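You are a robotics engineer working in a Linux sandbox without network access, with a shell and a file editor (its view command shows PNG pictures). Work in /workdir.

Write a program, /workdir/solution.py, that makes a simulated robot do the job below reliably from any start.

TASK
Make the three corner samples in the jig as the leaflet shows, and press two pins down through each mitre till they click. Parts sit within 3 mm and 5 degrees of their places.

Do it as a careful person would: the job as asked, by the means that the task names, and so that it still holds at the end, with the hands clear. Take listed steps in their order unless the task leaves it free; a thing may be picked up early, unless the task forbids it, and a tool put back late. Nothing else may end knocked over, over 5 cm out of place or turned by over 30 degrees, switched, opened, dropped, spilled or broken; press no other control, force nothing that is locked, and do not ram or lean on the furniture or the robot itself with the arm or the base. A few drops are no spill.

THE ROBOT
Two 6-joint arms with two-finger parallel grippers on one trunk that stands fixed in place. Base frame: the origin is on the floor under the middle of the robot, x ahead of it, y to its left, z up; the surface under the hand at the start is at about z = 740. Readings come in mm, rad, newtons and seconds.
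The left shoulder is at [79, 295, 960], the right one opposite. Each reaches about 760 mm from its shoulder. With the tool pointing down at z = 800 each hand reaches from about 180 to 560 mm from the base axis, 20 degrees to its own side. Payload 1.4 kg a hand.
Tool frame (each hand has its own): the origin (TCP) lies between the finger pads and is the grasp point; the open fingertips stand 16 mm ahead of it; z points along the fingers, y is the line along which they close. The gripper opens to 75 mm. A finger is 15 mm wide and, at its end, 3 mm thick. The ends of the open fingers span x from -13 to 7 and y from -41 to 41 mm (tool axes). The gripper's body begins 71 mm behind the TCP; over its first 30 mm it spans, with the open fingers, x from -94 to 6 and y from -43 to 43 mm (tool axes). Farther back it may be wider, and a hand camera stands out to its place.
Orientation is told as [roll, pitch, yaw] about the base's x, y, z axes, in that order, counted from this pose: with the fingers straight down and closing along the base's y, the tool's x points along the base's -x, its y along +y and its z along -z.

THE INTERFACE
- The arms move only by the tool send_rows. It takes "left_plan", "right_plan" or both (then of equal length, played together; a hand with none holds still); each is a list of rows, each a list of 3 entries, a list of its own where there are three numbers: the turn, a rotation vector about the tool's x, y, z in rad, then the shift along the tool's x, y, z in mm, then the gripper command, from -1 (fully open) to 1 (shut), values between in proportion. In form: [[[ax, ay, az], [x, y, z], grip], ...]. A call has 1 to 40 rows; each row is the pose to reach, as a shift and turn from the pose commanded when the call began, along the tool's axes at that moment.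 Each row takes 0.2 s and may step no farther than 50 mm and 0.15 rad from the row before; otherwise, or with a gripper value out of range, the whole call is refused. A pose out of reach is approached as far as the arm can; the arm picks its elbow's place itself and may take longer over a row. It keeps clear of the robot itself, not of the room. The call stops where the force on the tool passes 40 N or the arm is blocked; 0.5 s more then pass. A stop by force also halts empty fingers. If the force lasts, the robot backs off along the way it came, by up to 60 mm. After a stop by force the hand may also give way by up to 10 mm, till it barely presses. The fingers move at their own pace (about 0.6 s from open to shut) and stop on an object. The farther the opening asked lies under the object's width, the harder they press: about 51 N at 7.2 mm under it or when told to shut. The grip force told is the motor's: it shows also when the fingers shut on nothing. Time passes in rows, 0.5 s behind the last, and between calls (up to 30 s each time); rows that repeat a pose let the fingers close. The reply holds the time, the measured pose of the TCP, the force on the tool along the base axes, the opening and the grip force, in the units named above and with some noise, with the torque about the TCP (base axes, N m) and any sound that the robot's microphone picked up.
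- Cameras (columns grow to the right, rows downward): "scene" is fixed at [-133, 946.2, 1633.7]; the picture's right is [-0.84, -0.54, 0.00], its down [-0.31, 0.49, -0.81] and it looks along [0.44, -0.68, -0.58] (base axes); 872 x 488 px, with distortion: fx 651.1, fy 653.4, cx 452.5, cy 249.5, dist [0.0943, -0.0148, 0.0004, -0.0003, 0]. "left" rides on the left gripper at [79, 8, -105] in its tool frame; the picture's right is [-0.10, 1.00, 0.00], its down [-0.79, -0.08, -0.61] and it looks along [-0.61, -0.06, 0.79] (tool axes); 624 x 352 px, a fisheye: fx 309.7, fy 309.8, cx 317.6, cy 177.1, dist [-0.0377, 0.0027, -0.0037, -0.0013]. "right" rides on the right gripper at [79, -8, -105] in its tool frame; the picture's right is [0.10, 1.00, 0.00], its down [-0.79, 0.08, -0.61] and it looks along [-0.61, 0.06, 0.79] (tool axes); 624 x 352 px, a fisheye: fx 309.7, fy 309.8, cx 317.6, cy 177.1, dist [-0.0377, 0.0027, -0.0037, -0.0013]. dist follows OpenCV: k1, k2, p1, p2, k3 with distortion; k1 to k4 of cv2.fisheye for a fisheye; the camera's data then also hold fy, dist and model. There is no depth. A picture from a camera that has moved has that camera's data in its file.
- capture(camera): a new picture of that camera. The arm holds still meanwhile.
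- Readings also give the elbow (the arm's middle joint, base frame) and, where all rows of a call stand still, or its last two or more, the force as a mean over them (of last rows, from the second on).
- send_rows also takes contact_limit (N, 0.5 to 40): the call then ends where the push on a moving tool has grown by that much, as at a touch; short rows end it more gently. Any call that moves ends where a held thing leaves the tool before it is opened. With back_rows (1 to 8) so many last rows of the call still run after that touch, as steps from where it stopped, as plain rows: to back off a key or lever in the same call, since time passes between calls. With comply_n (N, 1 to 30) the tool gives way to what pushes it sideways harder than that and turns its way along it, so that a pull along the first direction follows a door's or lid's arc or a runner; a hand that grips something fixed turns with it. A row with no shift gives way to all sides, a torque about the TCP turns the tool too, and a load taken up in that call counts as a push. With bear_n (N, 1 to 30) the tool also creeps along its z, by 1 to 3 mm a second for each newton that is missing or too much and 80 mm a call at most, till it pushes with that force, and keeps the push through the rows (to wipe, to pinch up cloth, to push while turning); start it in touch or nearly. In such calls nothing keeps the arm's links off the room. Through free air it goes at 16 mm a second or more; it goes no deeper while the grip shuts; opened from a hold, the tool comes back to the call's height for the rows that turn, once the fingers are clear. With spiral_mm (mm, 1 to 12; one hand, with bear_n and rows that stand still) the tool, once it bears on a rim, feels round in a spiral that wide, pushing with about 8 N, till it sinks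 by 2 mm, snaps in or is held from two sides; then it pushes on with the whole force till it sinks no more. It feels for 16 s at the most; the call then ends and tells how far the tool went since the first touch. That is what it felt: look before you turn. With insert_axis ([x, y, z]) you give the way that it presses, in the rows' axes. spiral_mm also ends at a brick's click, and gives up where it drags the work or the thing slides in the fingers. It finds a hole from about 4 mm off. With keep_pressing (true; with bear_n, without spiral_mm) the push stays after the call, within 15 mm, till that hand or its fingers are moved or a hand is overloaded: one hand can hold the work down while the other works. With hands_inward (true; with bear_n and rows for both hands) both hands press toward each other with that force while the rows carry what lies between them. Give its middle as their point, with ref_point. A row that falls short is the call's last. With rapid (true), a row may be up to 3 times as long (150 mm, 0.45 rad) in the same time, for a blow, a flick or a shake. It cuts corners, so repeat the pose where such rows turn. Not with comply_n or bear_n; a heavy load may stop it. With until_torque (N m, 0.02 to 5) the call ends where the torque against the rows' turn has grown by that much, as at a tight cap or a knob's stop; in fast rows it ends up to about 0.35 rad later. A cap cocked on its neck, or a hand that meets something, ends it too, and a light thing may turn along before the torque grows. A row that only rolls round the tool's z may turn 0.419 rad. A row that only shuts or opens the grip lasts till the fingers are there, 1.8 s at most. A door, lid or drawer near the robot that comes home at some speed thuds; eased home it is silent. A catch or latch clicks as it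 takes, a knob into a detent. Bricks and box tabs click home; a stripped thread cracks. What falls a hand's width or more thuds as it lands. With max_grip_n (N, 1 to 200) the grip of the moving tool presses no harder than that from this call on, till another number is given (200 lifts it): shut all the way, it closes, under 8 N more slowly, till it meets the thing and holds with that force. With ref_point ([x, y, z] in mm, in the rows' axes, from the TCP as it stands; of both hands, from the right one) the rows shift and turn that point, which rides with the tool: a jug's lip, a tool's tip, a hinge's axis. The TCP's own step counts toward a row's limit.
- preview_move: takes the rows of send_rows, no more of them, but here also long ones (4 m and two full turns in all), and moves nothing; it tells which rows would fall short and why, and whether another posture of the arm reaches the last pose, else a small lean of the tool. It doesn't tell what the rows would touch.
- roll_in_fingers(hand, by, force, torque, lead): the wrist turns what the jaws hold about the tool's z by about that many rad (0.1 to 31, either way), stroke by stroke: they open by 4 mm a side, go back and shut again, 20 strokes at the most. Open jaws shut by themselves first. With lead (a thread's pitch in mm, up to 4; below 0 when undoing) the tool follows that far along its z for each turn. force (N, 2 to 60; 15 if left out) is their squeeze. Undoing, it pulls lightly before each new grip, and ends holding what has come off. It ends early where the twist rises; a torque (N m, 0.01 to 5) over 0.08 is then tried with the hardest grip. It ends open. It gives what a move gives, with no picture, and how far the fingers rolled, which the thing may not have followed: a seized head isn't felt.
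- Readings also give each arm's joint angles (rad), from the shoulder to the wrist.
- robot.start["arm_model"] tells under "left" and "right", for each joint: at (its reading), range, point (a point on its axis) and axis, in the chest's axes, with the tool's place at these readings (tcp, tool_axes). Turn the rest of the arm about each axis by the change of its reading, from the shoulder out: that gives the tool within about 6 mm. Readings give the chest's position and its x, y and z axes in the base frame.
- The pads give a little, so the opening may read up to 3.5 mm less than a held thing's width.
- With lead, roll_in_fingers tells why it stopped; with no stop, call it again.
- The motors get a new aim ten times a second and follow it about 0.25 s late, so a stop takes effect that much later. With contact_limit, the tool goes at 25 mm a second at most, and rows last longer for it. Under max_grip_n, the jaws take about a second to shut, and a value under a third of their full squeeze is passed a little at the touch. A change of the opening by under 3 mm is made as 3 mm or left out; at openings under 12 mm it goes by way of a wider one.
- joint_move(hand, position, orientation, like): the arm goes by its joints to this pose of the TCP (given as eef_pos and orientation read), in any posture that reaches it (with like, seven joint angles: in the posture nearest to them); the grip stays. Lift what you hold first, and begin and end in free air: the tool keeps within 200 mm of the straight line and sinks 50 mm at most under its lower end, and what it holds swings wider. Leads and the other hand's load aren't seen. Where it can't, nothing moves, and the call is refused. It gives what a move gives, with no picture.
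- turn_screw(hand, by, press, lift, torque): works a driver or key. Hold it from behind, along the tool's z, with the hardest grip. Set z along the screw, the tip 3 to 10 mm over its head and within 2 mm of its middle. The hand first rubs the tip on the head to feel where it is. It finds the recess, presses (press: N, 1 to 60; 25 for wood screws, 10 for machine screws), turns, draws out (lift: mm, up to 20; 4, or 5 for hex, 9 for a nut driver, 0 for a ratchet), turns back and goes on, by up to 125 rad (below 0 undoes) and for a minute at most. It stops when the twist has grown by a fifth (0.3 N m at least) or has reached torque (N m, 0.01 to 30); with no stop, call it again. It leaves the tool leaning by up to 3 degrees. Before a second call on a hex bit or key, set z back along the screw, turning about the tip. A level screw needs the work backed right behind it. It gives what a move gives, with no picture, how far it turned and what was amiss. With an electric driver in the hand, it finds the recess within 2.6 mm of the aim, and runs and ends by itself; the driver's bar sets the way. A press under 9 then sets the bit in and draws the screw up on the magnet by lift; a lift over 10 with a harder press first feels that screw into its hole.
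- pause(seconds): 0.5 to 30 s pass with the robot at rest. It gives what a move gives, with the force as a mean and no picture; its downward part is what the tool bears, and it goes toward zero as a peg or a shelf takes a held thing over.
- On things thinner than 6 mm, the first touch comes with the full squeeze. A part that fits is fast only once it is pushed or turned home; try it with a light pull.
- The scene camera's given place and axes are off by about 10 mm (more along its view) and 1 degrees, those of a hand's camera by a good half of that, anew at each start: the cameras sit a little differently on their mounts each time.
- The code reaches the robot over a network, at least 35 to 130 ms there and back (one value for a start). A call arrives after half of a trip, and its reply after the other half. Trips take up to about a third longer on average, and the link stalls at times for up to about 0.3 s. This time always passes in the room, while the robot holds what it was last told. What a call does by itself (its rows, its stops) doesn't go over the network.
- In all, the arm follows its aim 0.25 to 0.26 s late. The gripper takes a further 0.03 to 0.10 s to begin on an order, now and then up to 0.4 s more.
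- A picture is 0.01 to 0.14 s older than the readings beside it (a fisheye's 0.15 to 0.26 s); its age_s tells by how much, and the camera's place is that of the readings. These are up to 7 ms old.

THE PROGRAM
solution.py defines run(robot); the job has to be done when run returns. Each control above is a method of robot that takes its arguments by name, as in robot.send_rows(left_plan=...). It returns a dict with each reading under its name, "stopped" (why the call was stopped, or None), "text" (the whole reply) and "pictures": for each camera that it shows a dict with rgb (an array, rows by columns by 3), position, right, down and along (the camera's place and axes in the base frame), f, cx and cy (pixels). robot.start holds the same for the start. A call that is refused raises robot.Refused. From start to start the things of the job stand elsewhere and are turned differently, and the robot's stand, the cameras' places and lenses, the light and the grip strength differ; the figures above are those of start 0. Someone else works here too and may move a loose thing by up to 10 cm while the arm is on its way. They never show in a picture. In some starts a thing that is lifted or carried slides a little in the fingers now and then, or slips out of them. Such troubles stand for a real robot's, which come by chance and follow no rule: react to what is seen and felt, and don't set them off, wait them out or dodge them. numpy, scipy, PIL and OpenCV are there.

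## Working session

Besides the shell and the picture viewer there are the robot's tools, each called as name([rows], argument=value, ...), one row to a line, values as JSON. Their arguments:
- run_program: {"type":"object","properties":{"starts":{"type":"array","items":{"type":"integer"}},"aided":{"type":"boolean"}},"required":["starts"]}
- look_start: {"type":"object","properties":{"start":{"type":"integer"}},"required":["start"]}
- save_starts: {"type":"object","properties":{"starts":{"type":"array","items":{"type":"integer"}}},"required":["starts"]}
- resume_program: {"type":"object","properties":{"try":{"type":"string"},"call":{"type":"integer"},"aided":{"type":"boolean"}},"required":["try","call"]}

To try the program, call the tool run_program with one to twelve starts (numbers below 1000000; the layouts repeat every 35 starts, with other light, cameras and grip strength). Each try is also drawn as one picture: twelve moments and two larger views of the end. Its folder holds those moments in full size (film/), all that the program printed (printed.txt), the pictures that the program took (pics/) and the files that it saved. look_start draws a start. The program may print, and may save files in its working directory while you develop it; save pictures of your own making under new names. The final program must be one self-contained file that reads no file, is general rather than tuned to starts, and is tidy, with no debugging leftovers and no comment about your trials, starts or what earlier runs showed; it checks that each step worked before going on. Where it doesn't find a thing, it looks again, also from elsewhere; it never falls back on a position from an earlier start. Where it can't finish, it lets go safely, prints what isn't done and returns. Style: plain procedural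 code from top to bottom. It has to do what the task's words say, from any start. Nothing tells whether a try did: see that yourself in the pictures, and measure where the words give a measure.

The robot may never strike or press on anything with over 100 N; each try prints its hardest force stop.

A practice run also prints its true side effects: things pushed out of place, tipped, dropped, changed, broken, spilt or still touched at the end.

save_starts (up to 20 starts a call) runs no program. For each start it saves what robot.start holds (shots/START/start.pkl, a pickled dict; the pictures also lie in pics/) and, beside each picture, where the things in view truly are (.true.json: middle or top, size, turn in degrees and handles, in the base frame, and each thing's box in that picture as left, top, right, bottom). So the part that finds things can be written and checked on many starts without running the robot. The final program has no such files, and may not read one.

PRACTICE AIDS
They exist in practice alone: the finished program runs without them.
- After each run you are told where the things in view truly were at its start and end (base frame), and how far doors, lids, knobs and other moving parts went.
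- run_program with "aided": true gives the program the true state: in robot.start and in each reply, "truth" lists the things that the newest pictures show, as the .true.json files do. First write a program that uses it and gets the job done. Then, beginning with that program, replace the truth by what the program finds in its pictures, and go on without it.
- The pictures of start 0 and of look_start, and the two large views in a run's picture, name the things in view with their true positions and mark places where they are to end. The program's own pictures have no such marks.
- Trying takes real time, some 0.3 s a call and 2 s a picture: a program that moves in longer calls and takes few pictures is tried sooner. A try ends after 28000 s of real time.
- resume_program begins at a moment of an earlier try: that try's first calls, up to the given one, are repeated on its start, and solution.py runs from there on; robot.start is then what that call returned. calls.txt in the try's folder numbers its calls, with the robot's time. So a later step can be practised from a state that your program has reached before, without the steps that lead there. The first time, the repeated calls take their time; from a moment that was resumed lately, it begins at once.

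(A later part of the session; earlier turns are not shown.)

```bash
cd /workdir && cat src/i_loose.py
```

```text
# ---------------------------------------------------------------- finding a pin that has fallen

ALONG_PIN = np.r_[np.linspace(1, PIN_LENGTH - 2, 12), -5, -3, PIN_LENGTH + 2, PIN_LENGTH + 4]  # on it, then beyond its ends


def shifted(image, step):
    return cv2.warpAffine(image, np.c_[np.eye(2), step], image.shape[1::-1], borderMode=cv2.BORDER_REPLICATE)


def mark_streaks(picture):
    """Adds maps to a located picture: how far the known scene is, and for eight directions how much a thin line
    stands out at each pixel, with how much that tells."""
    uv = grid(np.arange(0, 352, 2.0), np.arange(0, 624, 2.0))[:, ::-1]
    rays, pins = pixel_rays(picture, uv), [(S['pin body'], shift(top)) for top in S['pins'] if top is not None]
    distance, _, material, normal = cast(seen_from(picture['pose'], world_items() + pins) + picture['own'], rays)
    distance = np.minimum(distance, 2000)
    free = in_frame(picture, uv) & (material != MATERIAL['hand']) & (material != MATERIAL['unknown'])
    free, plain, distance, face = [np.kron(a.reshape(176, 312), np.ones((2, 2))).astype(np.float32) for a in (
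        free, material <= MATERIAL['green'], distance, (normal * rays).sum(1) * distance + 1000 * material)]
    edgeless = np.where(cv2.morphologyEx(face, cv2.MORPH_GRADIENT, np.ones((4, 4))) < 0.1, 1, 0.15)
    plain, streaks = cv2.erode(plain, np.ones((5, 5))), []
    for c, s in zip(np.cos(np.arange(8) * np.pi / 8), np.sin(np.arange(8) * np.pi / 8)):
        middle = sum(shifted(picture['soft'], (t * c, t * s)) for t in range(-2, 3)) / 5 + 10
        left, right = shifted(middle, (-3 * s, 3 * c)), shifted(middle, (3 * s, -3 * c))
        share = ((middle - left) * (right - left)).sum(2) / (((right - left) ** 2).sum(2) + 1)
        ground = np.log(np.maximum(left + np.clip(share, -0.1, 1.1)[..., None] * (right - left), 5))
        change = np.log(middle) - ground
        greyer = -(change * unit(ground - ground.mean(2, keepdims=True))).sum(2)
        streak = np.hypot(np.maximum(greyer, 0), change.mean(2) * (0.1 + 0.4 * plain))
        tells = edgeless / (1 + (norm(np.log(left / right)) / 0.25) ** 2)
        streaks.append(np.dstack([tells * np.tanh(np.maximum(streak - 0.008, 0) / 0.05), tells]))
    picture['distance'] = cv2.erode(distance, np.ones((3, 3))) * cv2.erode(free, np.ones((7, 7)))
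    picture['streaks'] = (255 * np.vstack(streaks)).round().astype(np.uint8)


def pin_shows(pictures, heads, shanks):
    """How well the pictures show a pin with each of these heads and directions, from 0 to 1."""
    sums = np.zeros((len(heads), len(ALONG_PIN), 2)) + (0, 75)
    for picture in pictures:
        P = apply(inv(picture['pose']), heads[:, None] + ALONG_PIN[:, None] * shanks[:, None])
        uv = project(picture, P)
        way = uv[:, 11] - uv[:, 0]
        direction = np.round(np.arctan2(way[:, 1], way[:, 0]) * 8 / np.pi) % 8
        weight = in_frame(picture, uv) * (norm(P) < sample(picture['distance'], uv) + 4) * np.minimum(norm(way) / 25, 1.7)[:, None] ** 2
        sums += weight[..., None] * sample(picture['streaks'], uv + direction[:, None, None] * (0, 352))
    shown = sums[..., 0] / sums[..., 1]
    return shown[:, :12].mean(1) - 0.3 * shown[:, 12:].mean(1)


def fit_pin(pictures, heads, shanks, reach):
    """Breeds a pin's head and direction from these seeds till the pictures show it best."""
    world, random = obstacles(), np.random.default_rng(0)
    near = ((world['high'] > heads[0] - 45) & (world['low'] < heads[0] + 45)).all(1)
    for spread in np.geomspace(reach, 0.2, 14):
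        room = depths(world['planes'][near], np.vstack([heads + t * shanks for t in (0, 12, PIN_LENGTH)])).min(1, initial=9).reshape(3, -1)
        misfit = np.minimum(np.abs(room - 1.2), 5).min(0) + np.maximum(0.5 - room, 0).sum(0) + np.minimum(room[[0, 2]] - 2, 5).clip(0).sum(0) / 4
        shows = pin_shows(pictures, heads, shanks) - 0.03 * misfit
        order = np.argsort(-shows)
        best, parents = {'head': heads[order[0]], 'shank': shanks[order[0]], 'shows': shows[order[0]]}, np.resize(order[:20], 400)
        steps = random.normal(size=(2, 400, 3)) * spread * (random.random((400, 3)) < 0.7) * (np.arange(400) >= 20)[:, None]
        ends = heads[parents] + steps[0], heads[parents] + PIN_LENGTH * shanks[parents] + 0.7 * steps.sum(0)
        shanks = unit(ends[1] - ends[0])
        heads = (ends[0] + ends[1] - PIN_LENGTH * shanks) / 2
    return best


def seek_pin(pictures, place, reach):
    """The likeliest pins in the pictures within reach of a place, the best first."""
    seeds, shanks, random = [], [], np.random.default_rng(0)
    for picture in pictures:
        if 'streaks' not in picture:
            mark_streaks(picture)
        streaks = picture['streaks'][..., 0].reshape(8, 352, 624) / 255
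        strength = gaussian_filter(streaks.max(0), 2) * (picture['distance'] > 0)
        v, u = np.nonzero((strength == cv2.dilate(strength, np.ones((5, 5)))) & (strength > 0.1))
        angle, eye = streaks[:, v, u].argmax(0) * np.pi / 8, picture['pose'][:3, 3]
        ray, next_ray = [pixel_rays(picture, np.c_[u + t * np.cos(angle), v + t * np.sin(angle)]) @ picture['pose'][:3, :3].T for t in (0, 1)]
        spots = eye + ray * (picture['distance'][v, u, None] - 1)
        use = np.argsort(-strength[v, u] * (norm((spots - place)[:, :2]) < reach))[:150]
        seeds.append(spots[use])
        shanks.append(unit(np.cross(np.cross(ray, next_ray), UP))[use])
    seeds, shanks = np.repeat(np.vstack(seeds), 24, 0), np.repeat(np.vstack(shanks), 24, 0)
    shanks = unit(shanks + random.normal(size=seeds.shape) * 0.15)
    heads = seeds + random.normal(size=seeds.shape) * 0.7 - shanks * random.uniform(4, 21, (len(seeds), 1))
    shows, fits = pin_shows(pictures, heads, shanks) - (norm((seeds - place)[:, :2]) > reach), []
    for _ in range(6):
        near = norm(seeds - seeds[shows.argmax()]) < 14
        fits.append(fit_pin(pictures, heads[near], shanks[near], 3))
        shows[near] = -1
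    return sorted(fits, key=lambda fit: -fit['shows'])


def head_shows(picture, found):
    """How much wider than its shank a found pin looks, each half mm from 6 mm before its head to 6 mm beyond its tip."""
    view = inv(picture['pose'])
    P = apply(view, found['head'] + np.arange(-6, PIN_LENGTH + 6.1, 0.5)[:, None] * found['shank'])
    across = np.cross(unit(P), view[:3, :3] @ found['shank'])
    uv = project(picture, P[:, None] + np.array([-3.8, -1.5, 1.5, 3.8])[:, None] * unit(across)[:, None])
    logs = np.log(sample(picture['soft'], uv) + 10)
    wide = np.tanh(np.c_[norm(logs[:, 0] - logs[:, 1]), norm(logs[:, 3] - logs[:, 2])] / 0.3)
    bulge = np.sqrt(np.maximum(wide - 0.5 * np.roll(wide, 7, 0) - 0.5 * np.roll(wide, -7, 0), 0).prod(1))
    shown = (in_frame(picture, uv) & (norm(P)[:, None] < sample(picture['distance'], uv) + 6)).all(1)
    return bulge * shown * norm(across) * (180 / norm(P)) ** 3


def refit_pin(pictures, found, ends):
    """Fits a found pin anew with the latest pictures, and sets its head at that one of these ends where it looks widest."""
    for picture in pictures:
        if 'streaks' not in picture:
            mark_streaks(picture)
    found = fit_pin(pictures, found['head'][None], found['shank'][None], 2)
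    along = np.arange(-6, PIN_LENGTH + 6.1, 0.5)
    bulge = gaussian_filter(sum(head_shows(picture, found) for picture in pictures), 1)
    bulge += 0.08 + 1.2 * np.clip(found['shank'][2], -0.06, 0.06) * np.sign(along - PIN_LENGTH / 2)  # the head's end lies higher
    bulge *= sum(np.exp(-0.5 * ((along - end) / 2.5) ** 2) for end in ends)
    way = np.sign(PIN_LENGTH / 2 - along[bulge.argmax()])
    note('   refit', DEV['n'], '%.2f' % found['shows'], found['head'], found['shank'], along[bulge.argmax()], '%.2f %.2f' % (bulge[:37].max(), bulge[37:].max()), loose_truth(found))
    head = found['head'] + (along[bulge.argmax()] - 0.5 * way) * found['shank']
    return dict(found, head=head, shank=way * found['shank'], sure=abs(bulge[:37].max() - bulge[37:].max()) > 0.17)


def near_viewpoints(hand, place):
    """Postures from which the hand has a near and free view of a place: joint angles, and the camera's poses."""
    mount, world, views = S[hand]['mount'], obstacles(), []
    for yaw, pitch, distance in grid(np.arange(-2, 2.1, 0.4), np.arange(-0.5, 0.6, 0.25), [175, 215, 260]):
        T = tool_pose(place, yaw, pitch) @ shift(-mount[:3, 3] - distance * unit(16 * UP - mount[:3, 3]))
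        q, ray = joints_for(hand, T), apply(inv(T @ mount), place)
        if q is not None and posture_cost(q) < 1.5 and clearance(world, hand_solids(T, 75), 15) == 15:
            if cast(seen_from(T @ mount, world_items()), unit(ray)[None])[0][0] > distance - 3 and arm_clearance(world, hand, q) > 0:
                views.append((q, T @ mount))
    return [np.array(part) for part in zip(*views)] or viewpoints(hand)


def find_pin(hand, place):
    """Looks for a fallen pin, first round the place where it was lost. Gives it with the pictures of it, or None."""
    pictures, spots = [], grid(np.arange(-200, 201, 20.0), np.arange(-440, 441, 20.0), [8.0])
    spots[(np.abs(spots[:, :2] - (JIG_X, 0)) < (15, 180)).all(1), 2] = SAMPLE_TOP
    for reach in (45, 70, 100, 100, 150, 220, 400, 400):
        for _ in range(2 if pictures else 3):
            look_for(spots[norm((spots - place)[:, :2]) < reach], 220, pictures)
        found = seek_pin(pictures, place, reach + 25)[0]
        note('  seek', reach, DEV['n'], '%.2f' % found['shows'], found['head'], found['shank'], loose_truth(found))
        if found['shows'] > 0.3:
            middle = found['head'] + PIN_LENGTH / 2 * found['shank']
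            views = {hand: near_viewpoints(hand, middle)}
            for _ in range(2):
                look_for(middle[None], 170, pictures, views)
            found = refit_pin(pictures, found, (0.5, PIN_LENGTH - 0.5))
            if found['shows'] > 0.66 or found['shows'] > 0.5 and found['sure']:
                return dict(found, pictures=pictures[-4:])
    return None


# ---------------------------------------------------------------- taking up a pin that has fallen

STRIP_X, STRIP_HALF, STRIP_TOP = -59.7, 12.1, 11.6


def grip_spot(found, along):
    """The point of a found pin's axis so far from its head, at the height that it has on what it lies on."""
    spot = found['head'] + along * found['shank']
    room = cast(seen_from(shift(spot + 4 * UP), world_items()), -UP[None])[0][0] - 4
    return spot + (2 - 0.055 * along - room) * UP * (room < 4.5 and abs(found['shank'][2]) < 0.25)


def pin_grip_choices(hand, found, head_cost):
    """The tool's turns for a grip on a fallen pin, each with how far from the head it grips and its pitch, the best first."""
    choices, skews = [], [0, -0.15, 0.15, -0.3, 0.3, -0.6, 0.6, -0.9, 0.9]
    for half, skew, pitch, roll in grid([0, np.pi], skews, np.arange(-0.4, 0.9, 0.1), [0, -0.13, 0.13]):
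        R = rot_z(np.arctan2(*found['shank'][1::-1]) + half + skew) @ rot_x(roll) @ rot_y(-pitch) @ DOWN
        x, y, z = found['shank'] @ R
        q = inverse(hand, S[hand]['stand'] @ pose(R, found['head']) @ shift(-14 * UP))
        cost = 4 * pitch ** 2 + 100 * roll ** 2 + posture_cost(q)
        lean = abs(np.arctan2(x, z) - 0.33) - 0.47  # what the arm can't take off the pin's lean
        if joint_margins(q).min() > 0 and abs(y) < 0.32 and lean < 1.46:
            choices.append((cost + head_cost + 15 * y ** 2 + 25 * max(lean - 0.9, 0) ** 2, 0.5, pitch, R))
        if joint_margins(q).min() > -0.1:
            choices += [(cost + 2 + 3 * y ** 2 + along / 10, along, pitch, R) for along in (9, 13, 17)]
    return [choice[1:] for choice in sorted(choices, key=lambda choice: choice[0])]


def fits(hand, world, T, opening):
    return clearance(world, hand_solids(T, opening), 1) > 0.2 and joints_for(hand, T) is not None


def open_place(hand, world, R, pad, shank, y):
    """The tool's pose for laying a pin that it holds by the shank into the open, along the strip if it can. Or None."""
    way = unit(np.cross(R[:, 1], UP) * (np.cross(R[:, 1], UP) @ shank))
    turns = np.arange(-3, 3.1, 0.25)
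    ways = np.array([rot_z(turn) @ way for turn in turns])
    for turn in turns[np.argsort(0.1 * np.abs(turns) - np.abs(ways[:, 1]) - ways @ (0.2, 0.3 * SIDE[hand], 0))]:
        T = pose(rot_z(turn) @ R, (CORRIDOR_X, np.clip(y, -200, 200), 4)) @ shift(-pad)
        if fits(hand, world, T, 13) and fits(hand, world, shift(20 * UP) @ T, 13):
            return T
    return None


def plan_pin_grip(hand, found, head_cost):
    """How to grip a fallen pin by its head or else, to move it into the open, by its shank. None if neither can be done."""
    world = obstacles()
    for along, pitch, R in pin_grip_choices(hand, found, head_cost):
        spot, pad = grip_spot(found, along), np.array([0.3 + np.clip(13 * pitch, -3.3, 3.6 if along < 1 else 4.6), 0, 12])
        fingers = hand_solids(pose(R, spot + 0.2 * UP) @ shift(-pad), 4)[:2]
        pad[2] += np.clip(-clearance(world, fingers, 0.5) / -R[2, 2], 0, 2.9 if along < 1 else 3.4)
        for opening, aside in ((11, 0), (11, -2), (11, 2), (7, -1), (7, 1))[:3 if along < 1 else 5]:
            opening += 14 * (found['shank'] @ R)[1] ** 2
            T = pose(R, spot) @ shift(-pad - (0, aside, 0))
            if all(fits(hand, world, shift(height * UP) @ T, opening + 1) for height in (0.9 + 4 * abs(R[2, 1]), 25)):
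                place = open_place(hand, world, R, pad, found['shank'], spot[1]) if along > 1 else T
                if place is not None:
                    return {'turn': R, 'pad': pad + (0, aside, 0), 'along': along, 'opening': opening, 'open place': place}
    return None


def grip_fallen_pin(hand, found, grip):
    """Shuts the fingers slowly on a fallen pin with their tips on the ground, and lifts it. Gives it in the tool's frame."""
    R, pad, S[hand]['opening'] = grip['turn'], grip['pad'], grip['opening']
    move_to(hand, pose(R, grip_spot(found, grip['along']) + 25 * UP) @ shift(-pad))
    found.update(refit_pin(found['pictures'] + [look(hand)], found, (0.5,)))
    spot = grip_spot(found, grip['along'])
    slide_to(hand, pose(R, spot + 7 * UP) @ shift(-pad))
    height = aim_over(hand, pad, R, lambda picture: spot) or apply(tool_now(hand), pad)[2] - spot[2]
    dip(hand, pad, height + (5 if pad[2] > 12.5 else 0))
    if grip['opening'] > 10:
        set_gap(hand, 7.0)
    tool = look(hand, True)['tool']
    note('   down', DEV['n'], apply(tool, pad) - spot, pad, S[hand]['gap'], S[hand]['force'], loose_truth(found))
    for force in (7, 200):
        set_gap(hand, 0.0, max_grip_n=force)
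    head, shank = apply(inv(tool), spot) * (1, 0, 1), found['shank'] @ tool[:3, :3]
    note('   shut', S[hand]['gap'], S['reply'][hand + '_finger_force'], head, shank)
    ease(hand)
    slide_to(hand, shift(20 * UP) @ tool_now(hand), 5)
    return {'head': head, 'tip': head + PIN_LENGTH * shank}


def leaning_pose(pin, foot, lean, pitch, length=PIN_LENGTH):
    """The pose of a pitched tool whose pin leans away from the robot over a foot."""
    head = foot + (length * np.sin(lean), 0, max(PIN_LENGTH * np.cos(lean), 4.5))
    return tool_pose(head, 0, pitch) @ shift(-pin['head'])


def plan_swing(hand, pin, foot, lie, pitch):
    """The pin's first lean and the tool's first and last pitch for standing it up over a foot, or None."""
    world, pitches, side = obstacles(), grid(np.arange(-0.4, 0.85, 0.1), np.arange(0, 0.95, 0.1)), np.sign(lie - pitch)
    for first, last in pitches[np.argsort(np.abs(lie - pitches[:, 0]) + 2 * np.abs(pitch - pitches[:, 1]))]:
        lean = side * max(side * (lie - first), 1.05)  # the board flattens a steeper pin, so that its tip is sure to be low
        tools = [leaning_pose(pin, foot, *state) for state in ((lean, first, 29), (lean, first), (0.5 * side, first), (0, last))]
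        tools.append(shift((-30 * max(side, 0), 0, 30)) @ tools[2])  # where the arm aims to push
        if all(fits(hand, world, shift(-1.3 * UP) @ T, 3) for T in tools):
            return lean, first, last
    return None


def stand_pin(hand, pin, y, pitch):
    """Turns a pin between the pads till it hangs straight down from a tool of about that pitch.

    Its tip is set against the strip's side, and its head is pushed up over the tip, step by step. Tells whether it did.
    """
    lie = np.arctan2(*(pin['tip'] - pin['head'])[::2])
    side = np.sign(lie - pitch)
    foot = np.array([STRIP_X + side * (STRIP_HALF + 0.6), y, 2.0])
    plan = abs(lie - pitch) > 0.15 and plan_swing(hand, pin, foot, lie, pitch)
    if not plan:
        return False
    (lean, now, last), push, went = plan, 0.0, True
    move_to(hand, shift(20 * UP) @ leaning_pose(pin, foot, lean, now, 29))
    look(hand)
    slide_to(hand, leaning_pose(pin, foot, lean, now, 29), 5)
    settle(hand, leaning_pose(pin, foot, lean, now, 26), pin['head'], (1.5, 1, 0.03), 4)
    note('   swing', DEV['n'], 'lie %.2f first %.2f last %.2f' % (lie, now, last), loose_truth(None, tool_now(hand), pin))
    for step in range(16):
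        before, goal = lean, side * max(side * lean - 0.22 * (step > 0), 0)
        now += np.clip(last - now, -0.2, 0.2) * (abs(lean) < 0.6 or not went)
        force = np.array([-np.clip(3.5 * np.sin(goal) + side * push, -8, 8), 0, 0])
        went = follow(hand, [joints_toward(hand, leaning_pose(pin, foot, goal, now))] * 2, leading(hand, pin['head'], force))
        tool = look(hand, True)['tool']
        away = np.clip(side * (apply(tool, pin['head'])[0] - foot[0]) / (PIN_LENGTH - 0.7), -1, 1)
        lean = side * min(np.arcsin(away), side * before + 0.08, 1.45)
        note('    lean %.2f pitch %.2f' % (lean, now), force[0].round(1), apply(tool, pin['head']) - foot, S[hand]['force'], S[hand]['gap'], loose_truth(None, tool, pin)[:30])
        if side * lean < 0.1 and abs(last - now) < 0.01 or not holds_pin(hand):
            break
        push = push + 1 if step and side * (before - lean) < 0.06 and side * lean > 0.1 else 0.6 * push
    across = (pin['tip'] - pin['head'])[1] / 2
    lean *= 1.8 if side * lean < 0 else 1  # past upright it turns about the strip's edge
    way = np.array([-np.sin(lean), 0, -np.cos(lean)]) @ tool[:3, :3] * (1, 0, 1)
    pin['tip'] = pin['head'] + (0, across, 0) + np.sqrt(PIN_LENGTH ** 2 - across ** 2) * unit(way)
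    note('   swung', DEV['n'], loose_truth(None, tool, pin))
    ease(hand)
    slide_to(hand, shift((4 * side, 0, 20)) @ tool_now(hand), 5)
    return True


def recover_pin(hand, place, y, pitch):
    """Finds a pin that was lost over a place and takes it up by its head. Gives it in the tool's frame, or None."""
    moved = missed = False
    for _ in range(8):
        found = find_pin(hand, place)
        grip = found and plan_pin_grip(hand, found, -5 if moved else 6 * (missed or not found['sure']))
        note('  fallen', found and (found['head'], found['shank']), grip and (grip['along'], grip['pad'], grip['turn'][:, 2], grip['turn'][:, 1]))
        if grip is None:
            return None
        park(OTHER[hand])
        pin, moved = grip_fallen_pin(hand, found, grip), grip['along'] > 1
        if moved:
            move_to(hand, shift(20 * UP) @ grip['open place'])
            look(hand)
            slide_to(hand, grip['open place'], 5)
            set_gap(hand, 12.0)
            slide_to(hand, shift(20 * UP) @ tool_now(hand))
        elif holds_pin(hand):
            stand_pin(hand, pin, y, pitch)
            if holds_pin(hand):
                doubt_pin(pin, 1.5, 1.5, 4)
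                return pin
        place, missed = apply(tool_at(hand, S[hand]['shut at']), HEAD_IN_HAND), not moved
    return None


def retake_pin(hand, name, y, yaw, pitch):
    """Takes up the pin that the hand has just lost, be it in its hole or fallen. Gives it in the tool's frame, or None."""
    place = apply(tool_at(hand, S[hand]['shut at']), HEAD_IN_HAND)
    note('  PIN LOST', place, extra())
    pin = norm(place - S['holes'][name] - 15 * UP) < 20 and take_pin(hand, S['holes'][name] + 16 * UP, yaw, pitch, (0,))
    if pin:
        doubt_pin(pin, 1.5, 2, 3)
    return pin or recover_pin(hand, place, y, pitch)


def ready_pin(hand, pin, name, y, pick_yaw, yaw, pitch):
    """Measures the held pin; if it has shifted in the fingers, it is stood up as needed and its tip is felt.
    Gives the tool's turn for setting it in its hole, or None if it is held too badly for that."""
    for attempt in range(5):
        seen = inspect_pin(hand, pin, y, pick_yaw)
        if not holds_pin(hand) or pin['shifted'] and not seen:
            return None
        R = upright_turn(hand, pin, name, yaw, pitch)
        lean = np.arccos(min((R @ unit(pin['head'] - pin['tip']))[2], 1))
        note('   ready', seen, pin['shifted'], pin['head'], pin['tip'], 'lean %.2f room %.1f' % (lean, head_room(pin, R)), held_truth(pin))
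        if lean > 0.17 and attempt < 3 and stand_pin(hand, pin, y, pitch):
            doubt_pin(pin, 1.5, 1.5, 4)
        elif lean > 0.35 or head_room(pin, R) > 12:
            return None
        elif pin['shifted']:
            feel_tip(hand, pin, name, R)
        else:
            return R
    return None


def set_pin(k, name):
    """Brings a pin from the strip through a hole. Tells whether it clicked home."""
    plan = plan_pin(k, name)
    note('pin', name, plan and (plan[0], np.round(plan[1:], 2)), 't %.0f' % S['reply']['clock'], DEV.update(hole=name) or '')
    if plan is None:
        return False
    hand, pitch, pick_yaw, yaw = plan
    park(OTHER[hand])
    y = PIN_PLACES[k][1]
    pin, S['pins'][k], S['clicked'] = take_pin(hand, S['pins'][k], pick_yaw, pitch, (0, 1, 2)), None, False
    for aside in PIN_SEARCH:
        pin = pin if pin and holds_pin(hand) else retake_pin(hand, name, y, yaw, pitch)
        if not pin:
            return False
        R = ready_pin(hand, pin, name, y, pick_yaw, yaw, pitch)
        if R is None and holds_pin(hand):
            lay_down_pin(hand, pin, y, pick_yaw, pitch)
        if R is not None and enter_hole(hand, pin, name, R, rot_z(yaw) @ (*aside, 0)) and drive_pin(hand, pin, name, R, yaw, pitch):
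            return True
    if holds_pin(hand):
        lay_down_pin(hand, pin, y, pick_yaw, pitch)
    return False
```

```bash
cd /workdir && cat src/d_arm.py; cat dev/hooks.py; cat exp/e25.py
```

```text
# ---------------------------------------------------------------- where the hands truly are

ERROR_SPREAD = np.r_[0.05, [0.03] * 5, 30, 30, 10, [0.015] * 2, 0.002, 0.002, 0.02, 0.02, [3] * 3, [0.01] * 3, [0.008] * 6,
                     0.001, 0.0005, 0.0003, 0.0005, 0.0005, 0.0005]
LOCAL_SPREAD = np.array([0.6, 0.6, 0.6, 0.002, 0.002, 0.002])
PICTURE_SPREAD = np.array([0.2, 0.2, 0.2, 0.0007, 0.0007, 0.0007])


def error_terms(hand, q, play):
    """How joint offsets, the stand, sag, the tool's seat, gearing and play each would displace the tool."""
    T, points, _ = chain(hand, q)
    J, R, zero = jacobian(hand, q), T[:3, :3], np.zeros((3, 3))
    stand = np.block([[np.eye(3), np.cross(np.eye(3), T[:3, 3] - points[0]).T], [zero, np.eye(3)]])
    return np.hstack([J, stand[:, :5], (J * gravity_torques(hand, q))[:, 1:5], np.block([[R, zero], [zero, R]]),
                      J * (q - [0, 0.5, 1.5, 1, 1.57, 0]), J * play]) * ERROR_SPREAD


def error_links(arm, q, terms):
    """Covariance between the error at q and the errors seen so far."""
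    near = np.exp(-0.5 * (norm(arm['seen q'] - q) / 0.4) ** 2)
    return terms @ arm['seen terms'].T + np.kron(near, np.diag(LOCAL_SPREAD ** 2))


def learn_error(hand, T, noise):
    """Takes in that the tool was seen at T with this covariance (base axes)."""
    arm = S[hand]
    arm['seen'].append((arm['q'], error_terms(hand, arm['q'], arm['play']), offset(S['board'] @ T, forward(hand, arm['q'])), noise))
    if len(arm['seen']) > 60:
        apart = norm(arm['seen q'][:, None] - arm['seen q']) + np.tril(np.full((60, 60), np.inf))
        del arm['seen'][apart[:-8].min(1).argmin()]
    arm['seen q'], arm['seen terms'] = np.array([s[0] for s in arm['seen']]), np.vstack([s[1] for s in arm['seen']])
    K = np.vstack([error_links(arm, q, terms) for q, terms, _, _ in arm['seen']])
    for k, seen in enumerate(arm['seen']):
        K[6 * k:6 * k + 6, 6 * k:6 * k + 6] += seen[3] + np.diag(PICTURE_SPREAD ** 2)
    arm['seen inverse'] = np.linalg.inv(K)
    arm['seen weights'] = arm['seen inverse'] @ np.concatenate([s[2] for s in arm['seen']])
    arm['stand'] = shift(-(arm['seen weights'] @ arm['seen terms'] * ERROR_SPREAD)[6:9]) @ S['board']


def error_at(hand, q, play=0.0):
    arm = S[hand]
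    return error_links(arm, q, error_terms(hand, q, play)) @ arm['seen weights'] if arm['seen'] else np.zeros(6)


def error_doubt(hand):
    """Covariance of the tool's present true pose (base axes)."""
    arm = S[hand]
    terms = error_terms(hand, arm['q'], arm['play'])
    doubt = terms @ terms.T + np.diag(LOCAL_SPREAD ** 2 + PICTURE_SPREAD ** 2)
    if arm['seen']:
        links = error_links(arm, arm['q'], terms)
        doubt -= links @ arm['seen inverse'] @ links.T
    return doubt


def tool_at(hand, q, play=0.0):
    return inv(S['board']) @ nudged(forward(hand, q), error_at(hand, q, play))


def tool_now(hand):
    return tool_at(hand, S[hand]['q'], S[hand]['play'])


def joints_toward(hand, T):
    """The joint readings at which the tool truly is at T, be they in range or not."""
    goal = S['board'] @ T
    q = inverse(hand, goal)
    for _ in range(3 if q[2] < 0.9 else 2):
        q = inverse(hand, nudged(goal, -error_at(hand, q)))
    return q


def joints_for(hand, T):
    q = joints_toward(hand, T)
    return q if joint_margins(q).min() > 0.03 else None


def world_items():
    items = [(S['board body'], EYE), (S['jig body'], S['jig'])]
    return items + [(leg['body'], leg['pose']) for leg in S['legs'] if leg['pose'] is not None]


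def carried_items(hand, T):
    arm = S[hand]
    return hand_items(T, arm['gap']) + ([(arm['holds']['body'], T @ arm['grasp'])] if arm['holds'] else [])


def seen_from(camera, items):
    view = inv(camera)
    return [(body, view @ T) for body, T in items]


def blueness(picture):
    """About 1 where the picture has the board's colour, about -1 elsewhere."""
    logs = np.log(picture['soft'] + 10)
    blue = logs[..., 2] - logs[..., 1]
    return np.clip((blue - np.percentile(blue[logs.mean(2) > 4], 93) + 0.14) / 0.06, -1, 1).astype(np.float32)


def align_roughly(picture, camera, own, span):
    """Turns the camera till the board's blue lies where the picture is blue."""
    uv = grid(np.arange(6, 620, 7.0), np.arange(4, 350, 7.0))
    rays = pixel_rays(picture, uv)
    free = in_frame(picture, uv) & (cast(own, rays)[1] < 0)
    rays, seen = rays[free], sample(blueness(picture), uv[free])
    rows, columns = np.arange(-60, 410, 4.0), np.arange(-60, 690, 4.0)
    wide = pixel_rays(picture, grid(rows, columns)[:, ::-1])
    for reach, n in ((span, 11), (span / 4, 7)):
        due = cast(seen_from(camera, world_items()), wide)[2] == MATERIAL['blue']
        due = cv2.GaussianBlur(2 * due.reshape(len(rows), -1).astype(np.float32) - 1, (0, 0), 0.8)
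        turns = grid(*[np.linspace(-reach, reach, n)] * 3)
        scores = [(sample(due, (project(picture, rays @ rot_vec(w).T) + 60) / 4) * seen).mean() - 0.3 * w @ w for w in turns]
        camera = camera @ pose(rot_vec(turns[np.argmax(scores)]))
    return camera


def listen(reply):
    S['clicked'] |= 'snap' in reply['text']
    return reply


def capture(camera):
    return prepared(listen(S['robot'].capture(camera=camera))['pictures'][camera])


def locate(hand, picture, strained=False):
    """Finds the camera's true pose from the board and the jig, and learns the error of an unstrained arm from it."""
    arm = S[hand]
    mount, expected = arm['mount'], tool_now(hand)
    picture['own'] = own = seen_from(mount, carried_items(hand, EYE))
    axes = np.kron(np.eye(2), (S['board'] @ expected)[:3, :3])
    doubt = axes.T @ error_doubt(hand) @ axes + np.diag([2, 2, 2, 0.004, 0.004, 0.004]) ** 2 * strained
    blur = np.sqrt(np.trace(doubt[:3, :3]) / 200 ** 2 + np.trace(doubt[3:, 3:])) * picture['f']
    world = world_items()

    def views(T):
        return [(picture, seen_from(T @ mount, world) + own, (0, 1))]

    best = None
    for span in (0, 0.11) if blur < 10 else (0.11, 0.2):
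        if span:
            start = align_roughly(picture, expected @ mount, own, span) @ inv(mount)
            fit = refine(start, views, firmness(15, 15, 15, 0.05, 0.05, 0.05), (20, 10, 6, 3))
        else:
            fit = refine(expected, views, np.linalg.inv(9 * doubt), (10, 5, 3) if blur > 2.5 else (5, 3))
        if best is None or fit['score'] > best['score'] + 0.05:
            best = fit
        if best['score'] > 0.42 or best['due'] < 25:
            break
    picture['located'] = best['score'] > 0.36 and best['due'] > 25
    if picture['located'] and not strained:
        learn_error(hand, best['pose'], axes @ np.linalg.inv(best['gained'] / 8 + firmness(50, 50, 50, 0.2, 0.2, 0.2)) @ axes.T)
    picture['fit'], picture['hand'] = best, hand
    picture['tool'] = best['pose'] if picture['located'] else expected
    picture['pose'] = picture['tool'] @ mount
    return picture


def look(hand, strained=False):
    return locate(hand, capture(hand), strained)


def find_mount(hand, picture):
    """How the camera truly sits on its gripper, from the fingers' outlines in its picture."""
    def views(mount):
        return [(picture, seen_from(mount, hand_items(EYE, S[hand]['gap'])), (0, 1))]

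    told, fits = inv(forward(hand, S[hand]['q'])) @ picture['told'], []
    for step in sorted(grid([0, -6, 6], [0, -5, 5], [0, -6, 6]).tolist(), key=np.linalg.norm):
        fits.append(refine(shift(step) @ told, views, firmness(3.5, 3.5, 6.5, 0.006, 0.006, 0.006), (30, 16, 8, 4, 3)))
        if fits[-1]['score'] > 0.44:
            break
    return max(fits, key=lambda fit: fit['score'])['pose']


def find_board(pictures):
    """The board's pose in the base frame, roughly, from where the hands' cameras see its blue and its wood."""
    spots, seen = [], []
    for hand, picture in pictures.items():
        uv = grid(np.arange(6, 620, 9.0), np.arange(4, 350, 9.0))
        rays = pixel_rays(picture, uv)
        down = rays @ picture['told'][:3, :3].T
        use = in_frame(picture, uv) & (down[:, 2] < -0.35)
        use &= cast(seen_from(S[hand]['mount'], hand_items(EYE, S[hand]['gap'])), rays)[1] < 0
        eye = picture['told'][:3, 3]
        spots.append((eye + down[use] * (755 - eye[2]) / down[use, 2:])[:, :2])
        logs = np.log(sample(picture['soft'], uv[use]) + 10)
        seen.append(np.c_[sample(blueness(picture), uv[use]), np.clip((logs[:, 0] - logs[:, 2] - 0.3) / 0.15, 0, 1)])
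    spots, seen = np.vstack(spots), np.vstack(seen)
    cells = grid(np.arange(-500, 501, 5.0), np.arange(-700, 701, 5.0), [3.0])
    wood = np.any([((cells > low) & (cells < high)).all(1) for body in (S['board body'], S['jig body'])
                   for low, high in zip(body['low'], body['high'])], 0)
    blue = (np.abs(cells[:, :2]) < [165, 430]).all(1) & ~wood
    behind_jig = (np.abs(cells[:, :2] - [160, 0]) < [60, 230]).all(1)
    due = np.c_[np.where(blue, 1, -1), np.where(wood, 3, -3 * blue)] * ~behind_jig[:, None]
    due = cv2.GaussianBlur(due.reshape(201, 281, 2).astype(np.float32), (0, 0), 1.5)
    best = np.array([480.0, 0.0, 0.0])
    for reach, counts in (((220, 360, 0.3), (23, 31, 7)), ((24, 30, 0.06), (7, 7, 7))):
        tries = best + grid(*[np.linspace(-r, r, n) for r, n in zip(reach, counts)])
        scores = [(sample(due, (((spots - (x, y)) @ rot_z(yaw)[:2, :2] + (500, 700)) / 5)[:, ::-1]) * seen).sum()
                  for x, y, yaw in tries]
        best = tries[np.argmax(scores)]
    return pose(rot_z(best[2]), (best[0], best[1], 749))


# ---------------------------------------------------------------- moving the arms

STIFFNESS = np.array([80.0, 80.0, 80.0, 11.0, 11.0, 11.0])  # N m per rad
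PLAY = np.array([33, 7, 1, 5, 13, 5]) * 1e-4  # a motor turns this far to either side before its link follows
LEAST_SLIP = np.array([0.002, 0.005, 0.005, 0.005, 0.004, 0.004])
SLIP_SPREAD = np.array([0.0014, 0.003, 0.004, 0.0035, 0.0022, 0.0023])


def friction_lead(hand, ways, q=None):
    """How far each joint's aim has to lead for the joint to slide one way (1 or -1), or to rest at ease (0)."""
    load = abs(gravity_torques(hand, S[hand]['q'] if q is None else q)[1])
    return np.array([0, -2, -2, 0, 0, 0]) * 1e-3 + ways * np.array([8, 5.5 + 1.1 * load, 8, 10.3, 11, 7.2]) * 1e-3


def take_readings(reply):
    S['reply'] = listen(reply)
    for hand in HANDS:
        arm = S[hand]
        T = pose(Rotation.from_euler('xyz', reply[hand + '_orientation']).as_matrix() @ DOWN, reply[hand + '_eef_pos'])
        q = np.delete(reply[hand + '_joint angles'], 2)
        scale = np.array([1 / 0.08] * 3 + [1 / 0.0004] * 3)  # the pose is told more finely than the joints are
        A = np.vstack([jacobian(hand, q) * scale[:, None], np.eye(6) / 0.0005])
        q = q + np.linalg.lstsq(A, np.r_[offset(T, forward(hand, q)) * scale, np.zeros(6)], rcond=None)[0]
        arm['q'] = np.clip(arm.get('q', q), q - PLAY, q + PLAY)
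        arm['play'] = (q - arm['q']) / PLAY
        if arm.get('gap', 75) > 1:
            arm['shut at'] = arm['q']
        arm['gap'] = reply[hand + '_finger_gap']
        arm['force'] = np.array(reply.get(hand + '_mean force') or reply[hand + '_ft_force'])
        arm.setdefault('aim', arm['q'])


def rows_for(hand, aims):
    back, grip = inv(forward(hand, S[hand]['aim'])), 1 - S[hand]['opening'] / 37.5
    steps = [untwist(back @ forward(hand, q)) for q in aims]
    return [[step[3:].tolist(), step[:3].tolist(), grip] for step in steps]


def send(hand, aims, **options):
    """Sends joint aims, one a row where they lie near enough together. Tells whether all of them ran."""
    aims = np.clip(aims, JOINT_LOW - [0, 0, 0.1, 0, 0, 0], JOINT_HIGH)
    aims = [q for a, b in zip([S[hand]['aim'], *aims], aims) for q in between(hand, a, b, 45, 0.14)]
    for k in range(0, len(aims), 40):
        part = aims[k:k + 40]
        reply = S['robot'].send_rows(**{hand + '_plan': rows_for(hand, part)}, **options)
        S[hand]['aim'] = part[-1]
        take_readings(reply)
        if reply['stopped'] or 'short' in reply['text'] or 'out of reach' in reply['text']:
            note('  STOP', hand, reply['stopped'], extra(), tool_now(hand)[:3, 3])
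            S[hand].update(aim=S[hand]['q'], stopped=True)
            return False
    return True


def between(hand, a, b, step, turn=0.11):
    """Evenly spaced joint angles after a, up to b."""
    probes = [forward(hand, q) for q in np.linspace(a, b, 5)]
    moves = np.array([offset(y, x) for x, y in zip(probes, probes[1:])])
    n = int(np.ceil(4 * max(norm(moves[:, :3]).max() / step, norm(moves[:, 3:]).max() / turn, 1e-6)))
    return list(np.linspace(a, b, n + 1)[1:])


def follow(hand, path, extra=0.0):
    """Runs through joint angles, with each joint's aim leading by its friction's lag, and comes to rest."""
    arm = S[hand]
    lead, last, aims = friction_lead(hand, 0), arm['q'], []
    for q in path:
        moving = np.abs(q - last) > 0.0015
        lead = np.where(moving, friction_lead(hand, np.sign(q - last), q), lead)
        last = np.where(moving, q, last)
        aims.append(last + lead + extra)
    return send(hand, aims + aims[-1:])


def jump(hand, q):
    """Goes to joint angles by the robot's own joint move."""
    T = forward(hand, q)
    try:
        reply = S['robot'].joint_move(hand=hand, position=T[:3, 3].tolist(), like=np.insert(q, 2, 0).tolist(),
                                      orientation=Rotation.from_matrix(T[:3, :3] @ DOWN).as_euler('xyz').tolist())
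    except S['robot'].Refused:
        note('  REFUSED', sys.exc_info()[1])
        send(hand, [q])
        return
    take_readings(reply)
    note('  STOP jump', hand, reply['stopped']) if reply['stopped'] else None
    S[hand].update(aim=S[hand]['q'] if reply['stopped'] else q, stopped=bool(reply['stopped']))


def ease(hand):
    """Takes the strain off all joints."""
    send(hand, [S[hand]['q'] + friction_lead(hand, 0)])


def rest(hand):
    """Eases an arm in free air. Rows only add to the last aim, so their errors add up; a joint move sets the aim anew."""
    jump(hand, S[hand]['q'] + friction_lead(hand, 0))


def set_gap(hand, opening, **options):
    S[hand]['opening'] = opening
    return send(hand, [S[hand]['aim']] * 4, **options)


def line(hand, goal, step=10.0):
    """Joint angles along the straight way from the tool's present pose to the goal; None if part is out of reach."""
    start = tool_now(hand)
    way = offset(goal, start)
    n = int(np.ceil(max(norm(way[:3]) / step, norm(way[3:]) / 0.06, 1e-6)))
    path = [joints_for(hand, nudged(start, way * k / n)) for k in range(1, n + 1)]
    return None if any(q is None for q in path) else path


def board_jacobian(hand, point):
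    return np.kron(np.eye(2), S['board'][:3, :3].T) @ jacobian(hand, S[hand]['q'], point)


def settle(hand, goal, point, within, tries, slope=UP):
    """Brings a point of the tool to where it is with the tool at goal, within (across the slope, in height, in turn).

    The joints stick and slip, so each try moves only those that promise most and leaves the others at ease.
    """
    arm, urge, metric = S[hand], np.zeros(6), np.eye(6)
    metric[:2, 2] = -slope[:2]
    metric /= np.repeat(within, (2, 1, 3))[:, None]
    choices = grid(*[(False, True)] * 6)[1:]
    for _ in range(tries):
        miss = metric @ offset(goal @ shift(point), tool_now(hand) @ shift(point))
        if max(norm(miss[:2]), abs(miss[2]), norm(miss[3:])) < 1:
            break
        J = metric @ board_jacobian(hand, point)
        steps = np.linalg.solve((J.T @ J) * choices[:, None] * choices[..., None] + np.eye(6), ((J.T @ miss) * choices)[..., None])[..., 0]
        steps = np.sign(steps) * np.maximum(np.abs(steps), LEAST_SLIP) * choices
        step = steps[np.argmin(norm(miss - steps @ J.T) ** 2 + choices @ (norm(J.T) * SLIP_SPREAD) ** 2)]
        before = arm['q']
        urge = np.where(urge * step > 0, urge, 0)
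        send(hand, [before + step + friction_lead(hand, np.sign(step)) + urge])
        urge = np.where((arm['q'] - before) * step < 0.35 * step ** 2, urge + np.sign(step) * 0.6 * LEAST_SLIP, 0)


def begin(robot):
    S.clear()
    S.update(robot=robot, jig=EYE, leaflet=shift((215, 0, 0)), pins=list(PIN_PLACES), seeking=True, pinned=[],
             failed=[], clicked=False)
    build_models()
    S['legs'] = [{'kind': kind, 'colour': colour, 'body': S['leg body'][kind, colour], 'pose': None, 'seated': False,
                  'last seen': None} for kind in LEG_AXES for colour in LEG_COLOURS]
    S['holes'] = {(colour, k): np.array([JIG_X, STATION_Y[colour] + y, SAMPLE_TOP])
                  for k, y in enumerate(HOLES_Y) for colour in LEG_COLOURS}
    for hand in HANDS:
        S[hand] = {'seen': [], 'holds': None, 'opening': 75.0, 'stopped': False}
    take_readings(robot.start)
    pictures = {hand: prepared(robot.start['pictures'][hand]) for hand in HANDS}
    for hand, picture in pictures.items():
        S[hand]['mount'], S[hand]['lens'] = find_mount(hand, picture), picture
        S[hand]['open view'] = open_view(hand)
    S['board'] = find_board(pictures)
    for hand, picture in pictures.items():
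        locate(hand, picture)
import pickle,time,sys
cv2.setNumThreads(1)
np.set_printoptions(precision=2,suppress=True,linewidth=200)
DEV=dict(n=0)
_locate=locate
def locate(hand,picture,strained=False):
    t=time.process_time(); e=tool_now(hand); p=_locate(hand,picture,strained); DEV['n']+=1; DEV['T']=p['tool']; x=offset(p['tool'],e)
    d={k:v for k,v in p.items() if k not in('soft','own')}; a=S[hand]
    pickle.dump(dict(pic=d,hand=hand,tag=DEV.get('tag',''),gap=a['gap'],mount=a['mount'],q=a['q'],holds=a['holds'] and (a['holds'].get('kind'),a['holds'].get('colour')),grasp=a.get('grasp'),board=S['board'],jig=S['jig'],
        legs=[(l['kind'],l['colour'],l['pose']) for l in S['legs']],truth=DEV.get('truth')),open('c%03d.pkl'%DEV['n'],'wb'))
    if DEV.get('v',1): print('  pic',DEV['n'],hand[0],'%.2f %d'%(p['fit']['score'],p['fit']['due']),x[:3],x[3:]*1e3,'%.1fs'%(time.process_time()-t))
    return p
def capture(camera):
    r=listen(S['robot'].capture(camera=camera)); DEV['truth']=r.get('truth'); dev_board(DEV['truth'])
    if S['reply']['clock']>DEV.get('cap',1e9): raise TimeoutError
    return prepared(r['pictures'][camera])
def deg(T): return Rotation.from_matrix(T[:3,:3]).as_euler('xyz',degrees=True)
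def go(hand,T,step=35):
    q=joints_for(hand,T); ok=follow(hand,between(hand,S[hand]['q'],q,step))
    if not ok: print('GO',S['reply']['stopped'],S['reply']['text'][:200])
def extra(): return ' | '.join(l for l in S['reply']['text'].split('\n') if not l.startswith(('left_','right_','chest','clock','left joints','right joints')))
_print=print
def print(*a,**k):
    with open('log.txt','a') as f: _print(*a,**k,file=f)
def resumed(robot,path):
    S.clear(); S.update(pickle.load(open('/workdir/runs/'+path+'/S.pkl','rb'))); S['robot']=robot; S['reply']=robot.start; build_models()
    for l in S['legs']: l['body']=S['leg body'][l['kind'],l['colour']]
def save_state():
    pickle.dump({k:v for k,v in S.items() if k not in('robot','reply')},open('S.pkl','wb'))
def pin_truth(name):
    if not DEV.get('aided'): return ''
    h=np.array([JIG_X,STATION_Y[name[0]]+HOLES_Y[name[1]],SAMPLE_TOP]); ps=[(apply(DEV['B'],t['centre'])-h+(0,0,12.5),t['tilt']) for t in DEV['truth'] or [] if t['name']=='corner pin']
    ps=[p for p in ps if norm(p[0][:2])<6]
    return '| '+' '.join('%s t%d'%(p.round(1),t) for p,t in ps)
note=print
def mm(x): return np.round(x*[1,1,1,1e3,1e3,1e3],1)
def describe(leg,m):
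    T=tools_at(m['from'],m['grasp']); G=tools_at(m['to'],m['grasp'])
    return '%s n%d c%.1f w%.0f skew%.1f from %s %s to %s %s %s'%(m['hand'],m['moves'],m['cost'],m['width'],m['from']['cost'],T[:3,3].round(),T[:3,2],G[:3,3].round(),G[:3,2],'seat%.1f'%m['to']['cost'] if 'seat' in m['to'] else 'rest')
exec(open('/workdir/dev/truth.py').read())
def peek(hand):
    if DEV.get('aided'): DEV['truth']=S['robot'].capture(camera=hand).get('truth')
def legtruth(hand,leg=None):
    if not DEV.get('aided'): return ''
    if hand: peek(hand)
    leg=DEV['leg']=leg or S[hand]['holds'] or DEV['leg']; B=DEV['B']; at=held_pose(hand)[:3,3] if leg['pose'] is None else leg['pose'][:3,3]
    ts=[t for t in DEV['truth'] if leg['kind'] in t['name']]
    if not ts: return 'unseen'
    t=min(ts,key=lambda t:norm(apply(B,t['centre'])-at)); j=[u for u in DEV['truth'] if 'jig' in u['name']]
    return '| true %s y%d t%d %s'%((apply(B,t['centre'])-seat(leg)[:3,3]-(-.4,0,.5)).round().astype(int),t['yaw']+90,t['tilt'],' '.join('JIG %s %d'%((apply(B,u['centre'])-(60,0,49)).round().astype(int),u['tilt']) for u in j if u['tilt'] or norm(apply(B,u['centre'])[:2]-(60,0))>1.5))
def start_dev(robot):
    DEV['v']=0; dev_board(robot.start.get('truth'))
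def dev_board(th):
    if th and 'B' not in DEV and any('board' in t['name'] for t in th): DEV.update(aided=True,B=inv(truth_board(th)))
_send=send; DEV['sends']=[]
def send(hand,aims,**k):
    a=S[hand]; before=(a['aim'].copy(),a['q'].copy()); ok=_send(hand,aims,**k)
    DEV['sends'].append((hand,sys._getframe(1).f_code.co_name,len(aims),*before,a['aim'].copy(),a['q'].copy(),DEV['n'],DEV.get('tag'),a['force'])); return ok
def save_sends(): pickle.dump(DEV['sends'],open('sends.pkl','wb'))

DEV['hole']=('red',0)
def loose_truth(found=None,tool=None,pin=None):
    if not DEV.get('aided'): return ''
    at=found['head']+12.5*found['shank'] if found else apply(tool,(pin['head']+pin['tip'])/2) if pin else DEV['T'][:3,3]
    ts=[(apply(DEV['B'],t['centre']),t) for t in DEV['truth'] or [] if t['name']=='corner pin']
    if not ts: return '| unseen'
    c,t=min(ts,key=lambda x:norm(x[0]-at)); way=found['shank'] if found else tool[:3,:3]@unit(pin['tip']-pin['head']) if pin else UP
    return '| true %s t%d d %s along %.1f est t%.0f'%(c.round(1),t['tilt'],(at-c).round(1),(at-c)@way,np.degrees(np.arccos(-way[2])))
def held_truth(pin):
    if not DEV.get('aided'): return ''
    tool=DEV['T']; at=apply(tool,(pin['head']+pin['tip'])/2); ts=[(apply(DEV['B'],t['centre']),t) for t in DEV['truth'] or [] if t['name']=='corner pin']
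    ts=[x for x in ts if norm(x[0]-at)<15]
    if not ts: return '|'
    c,t=min(ts,key=lambda x:norm(x[0]-at)); return '| err %s t%d est t%.0f'%((at-c).round(1),t['tilt'],np.degrees(np.arccos(-(tool[:3,:3]@unit(pin['tip']-pin['head']))[2])))
_run=run
def run(robot):
    start_dev(robot); t=time.time()
    try: _run(robot)
    except TimeoutError: _print('TIME CAP')
    except Exception:
        import traceback; _print('CRASH',traceback.format_exc()[-500:])
    finally:
        save_state(); save_sends(); _print('seated',[int(l['seated']) for l in S['legs']],'pinned',len(S['pinned']),'t %.0f'%S['reply']['clock'],'pics',DEV['n'],'cpu %.0f real %.0f'%(time.process_time(),time.time()-t))
DEV['cap']=2300
```

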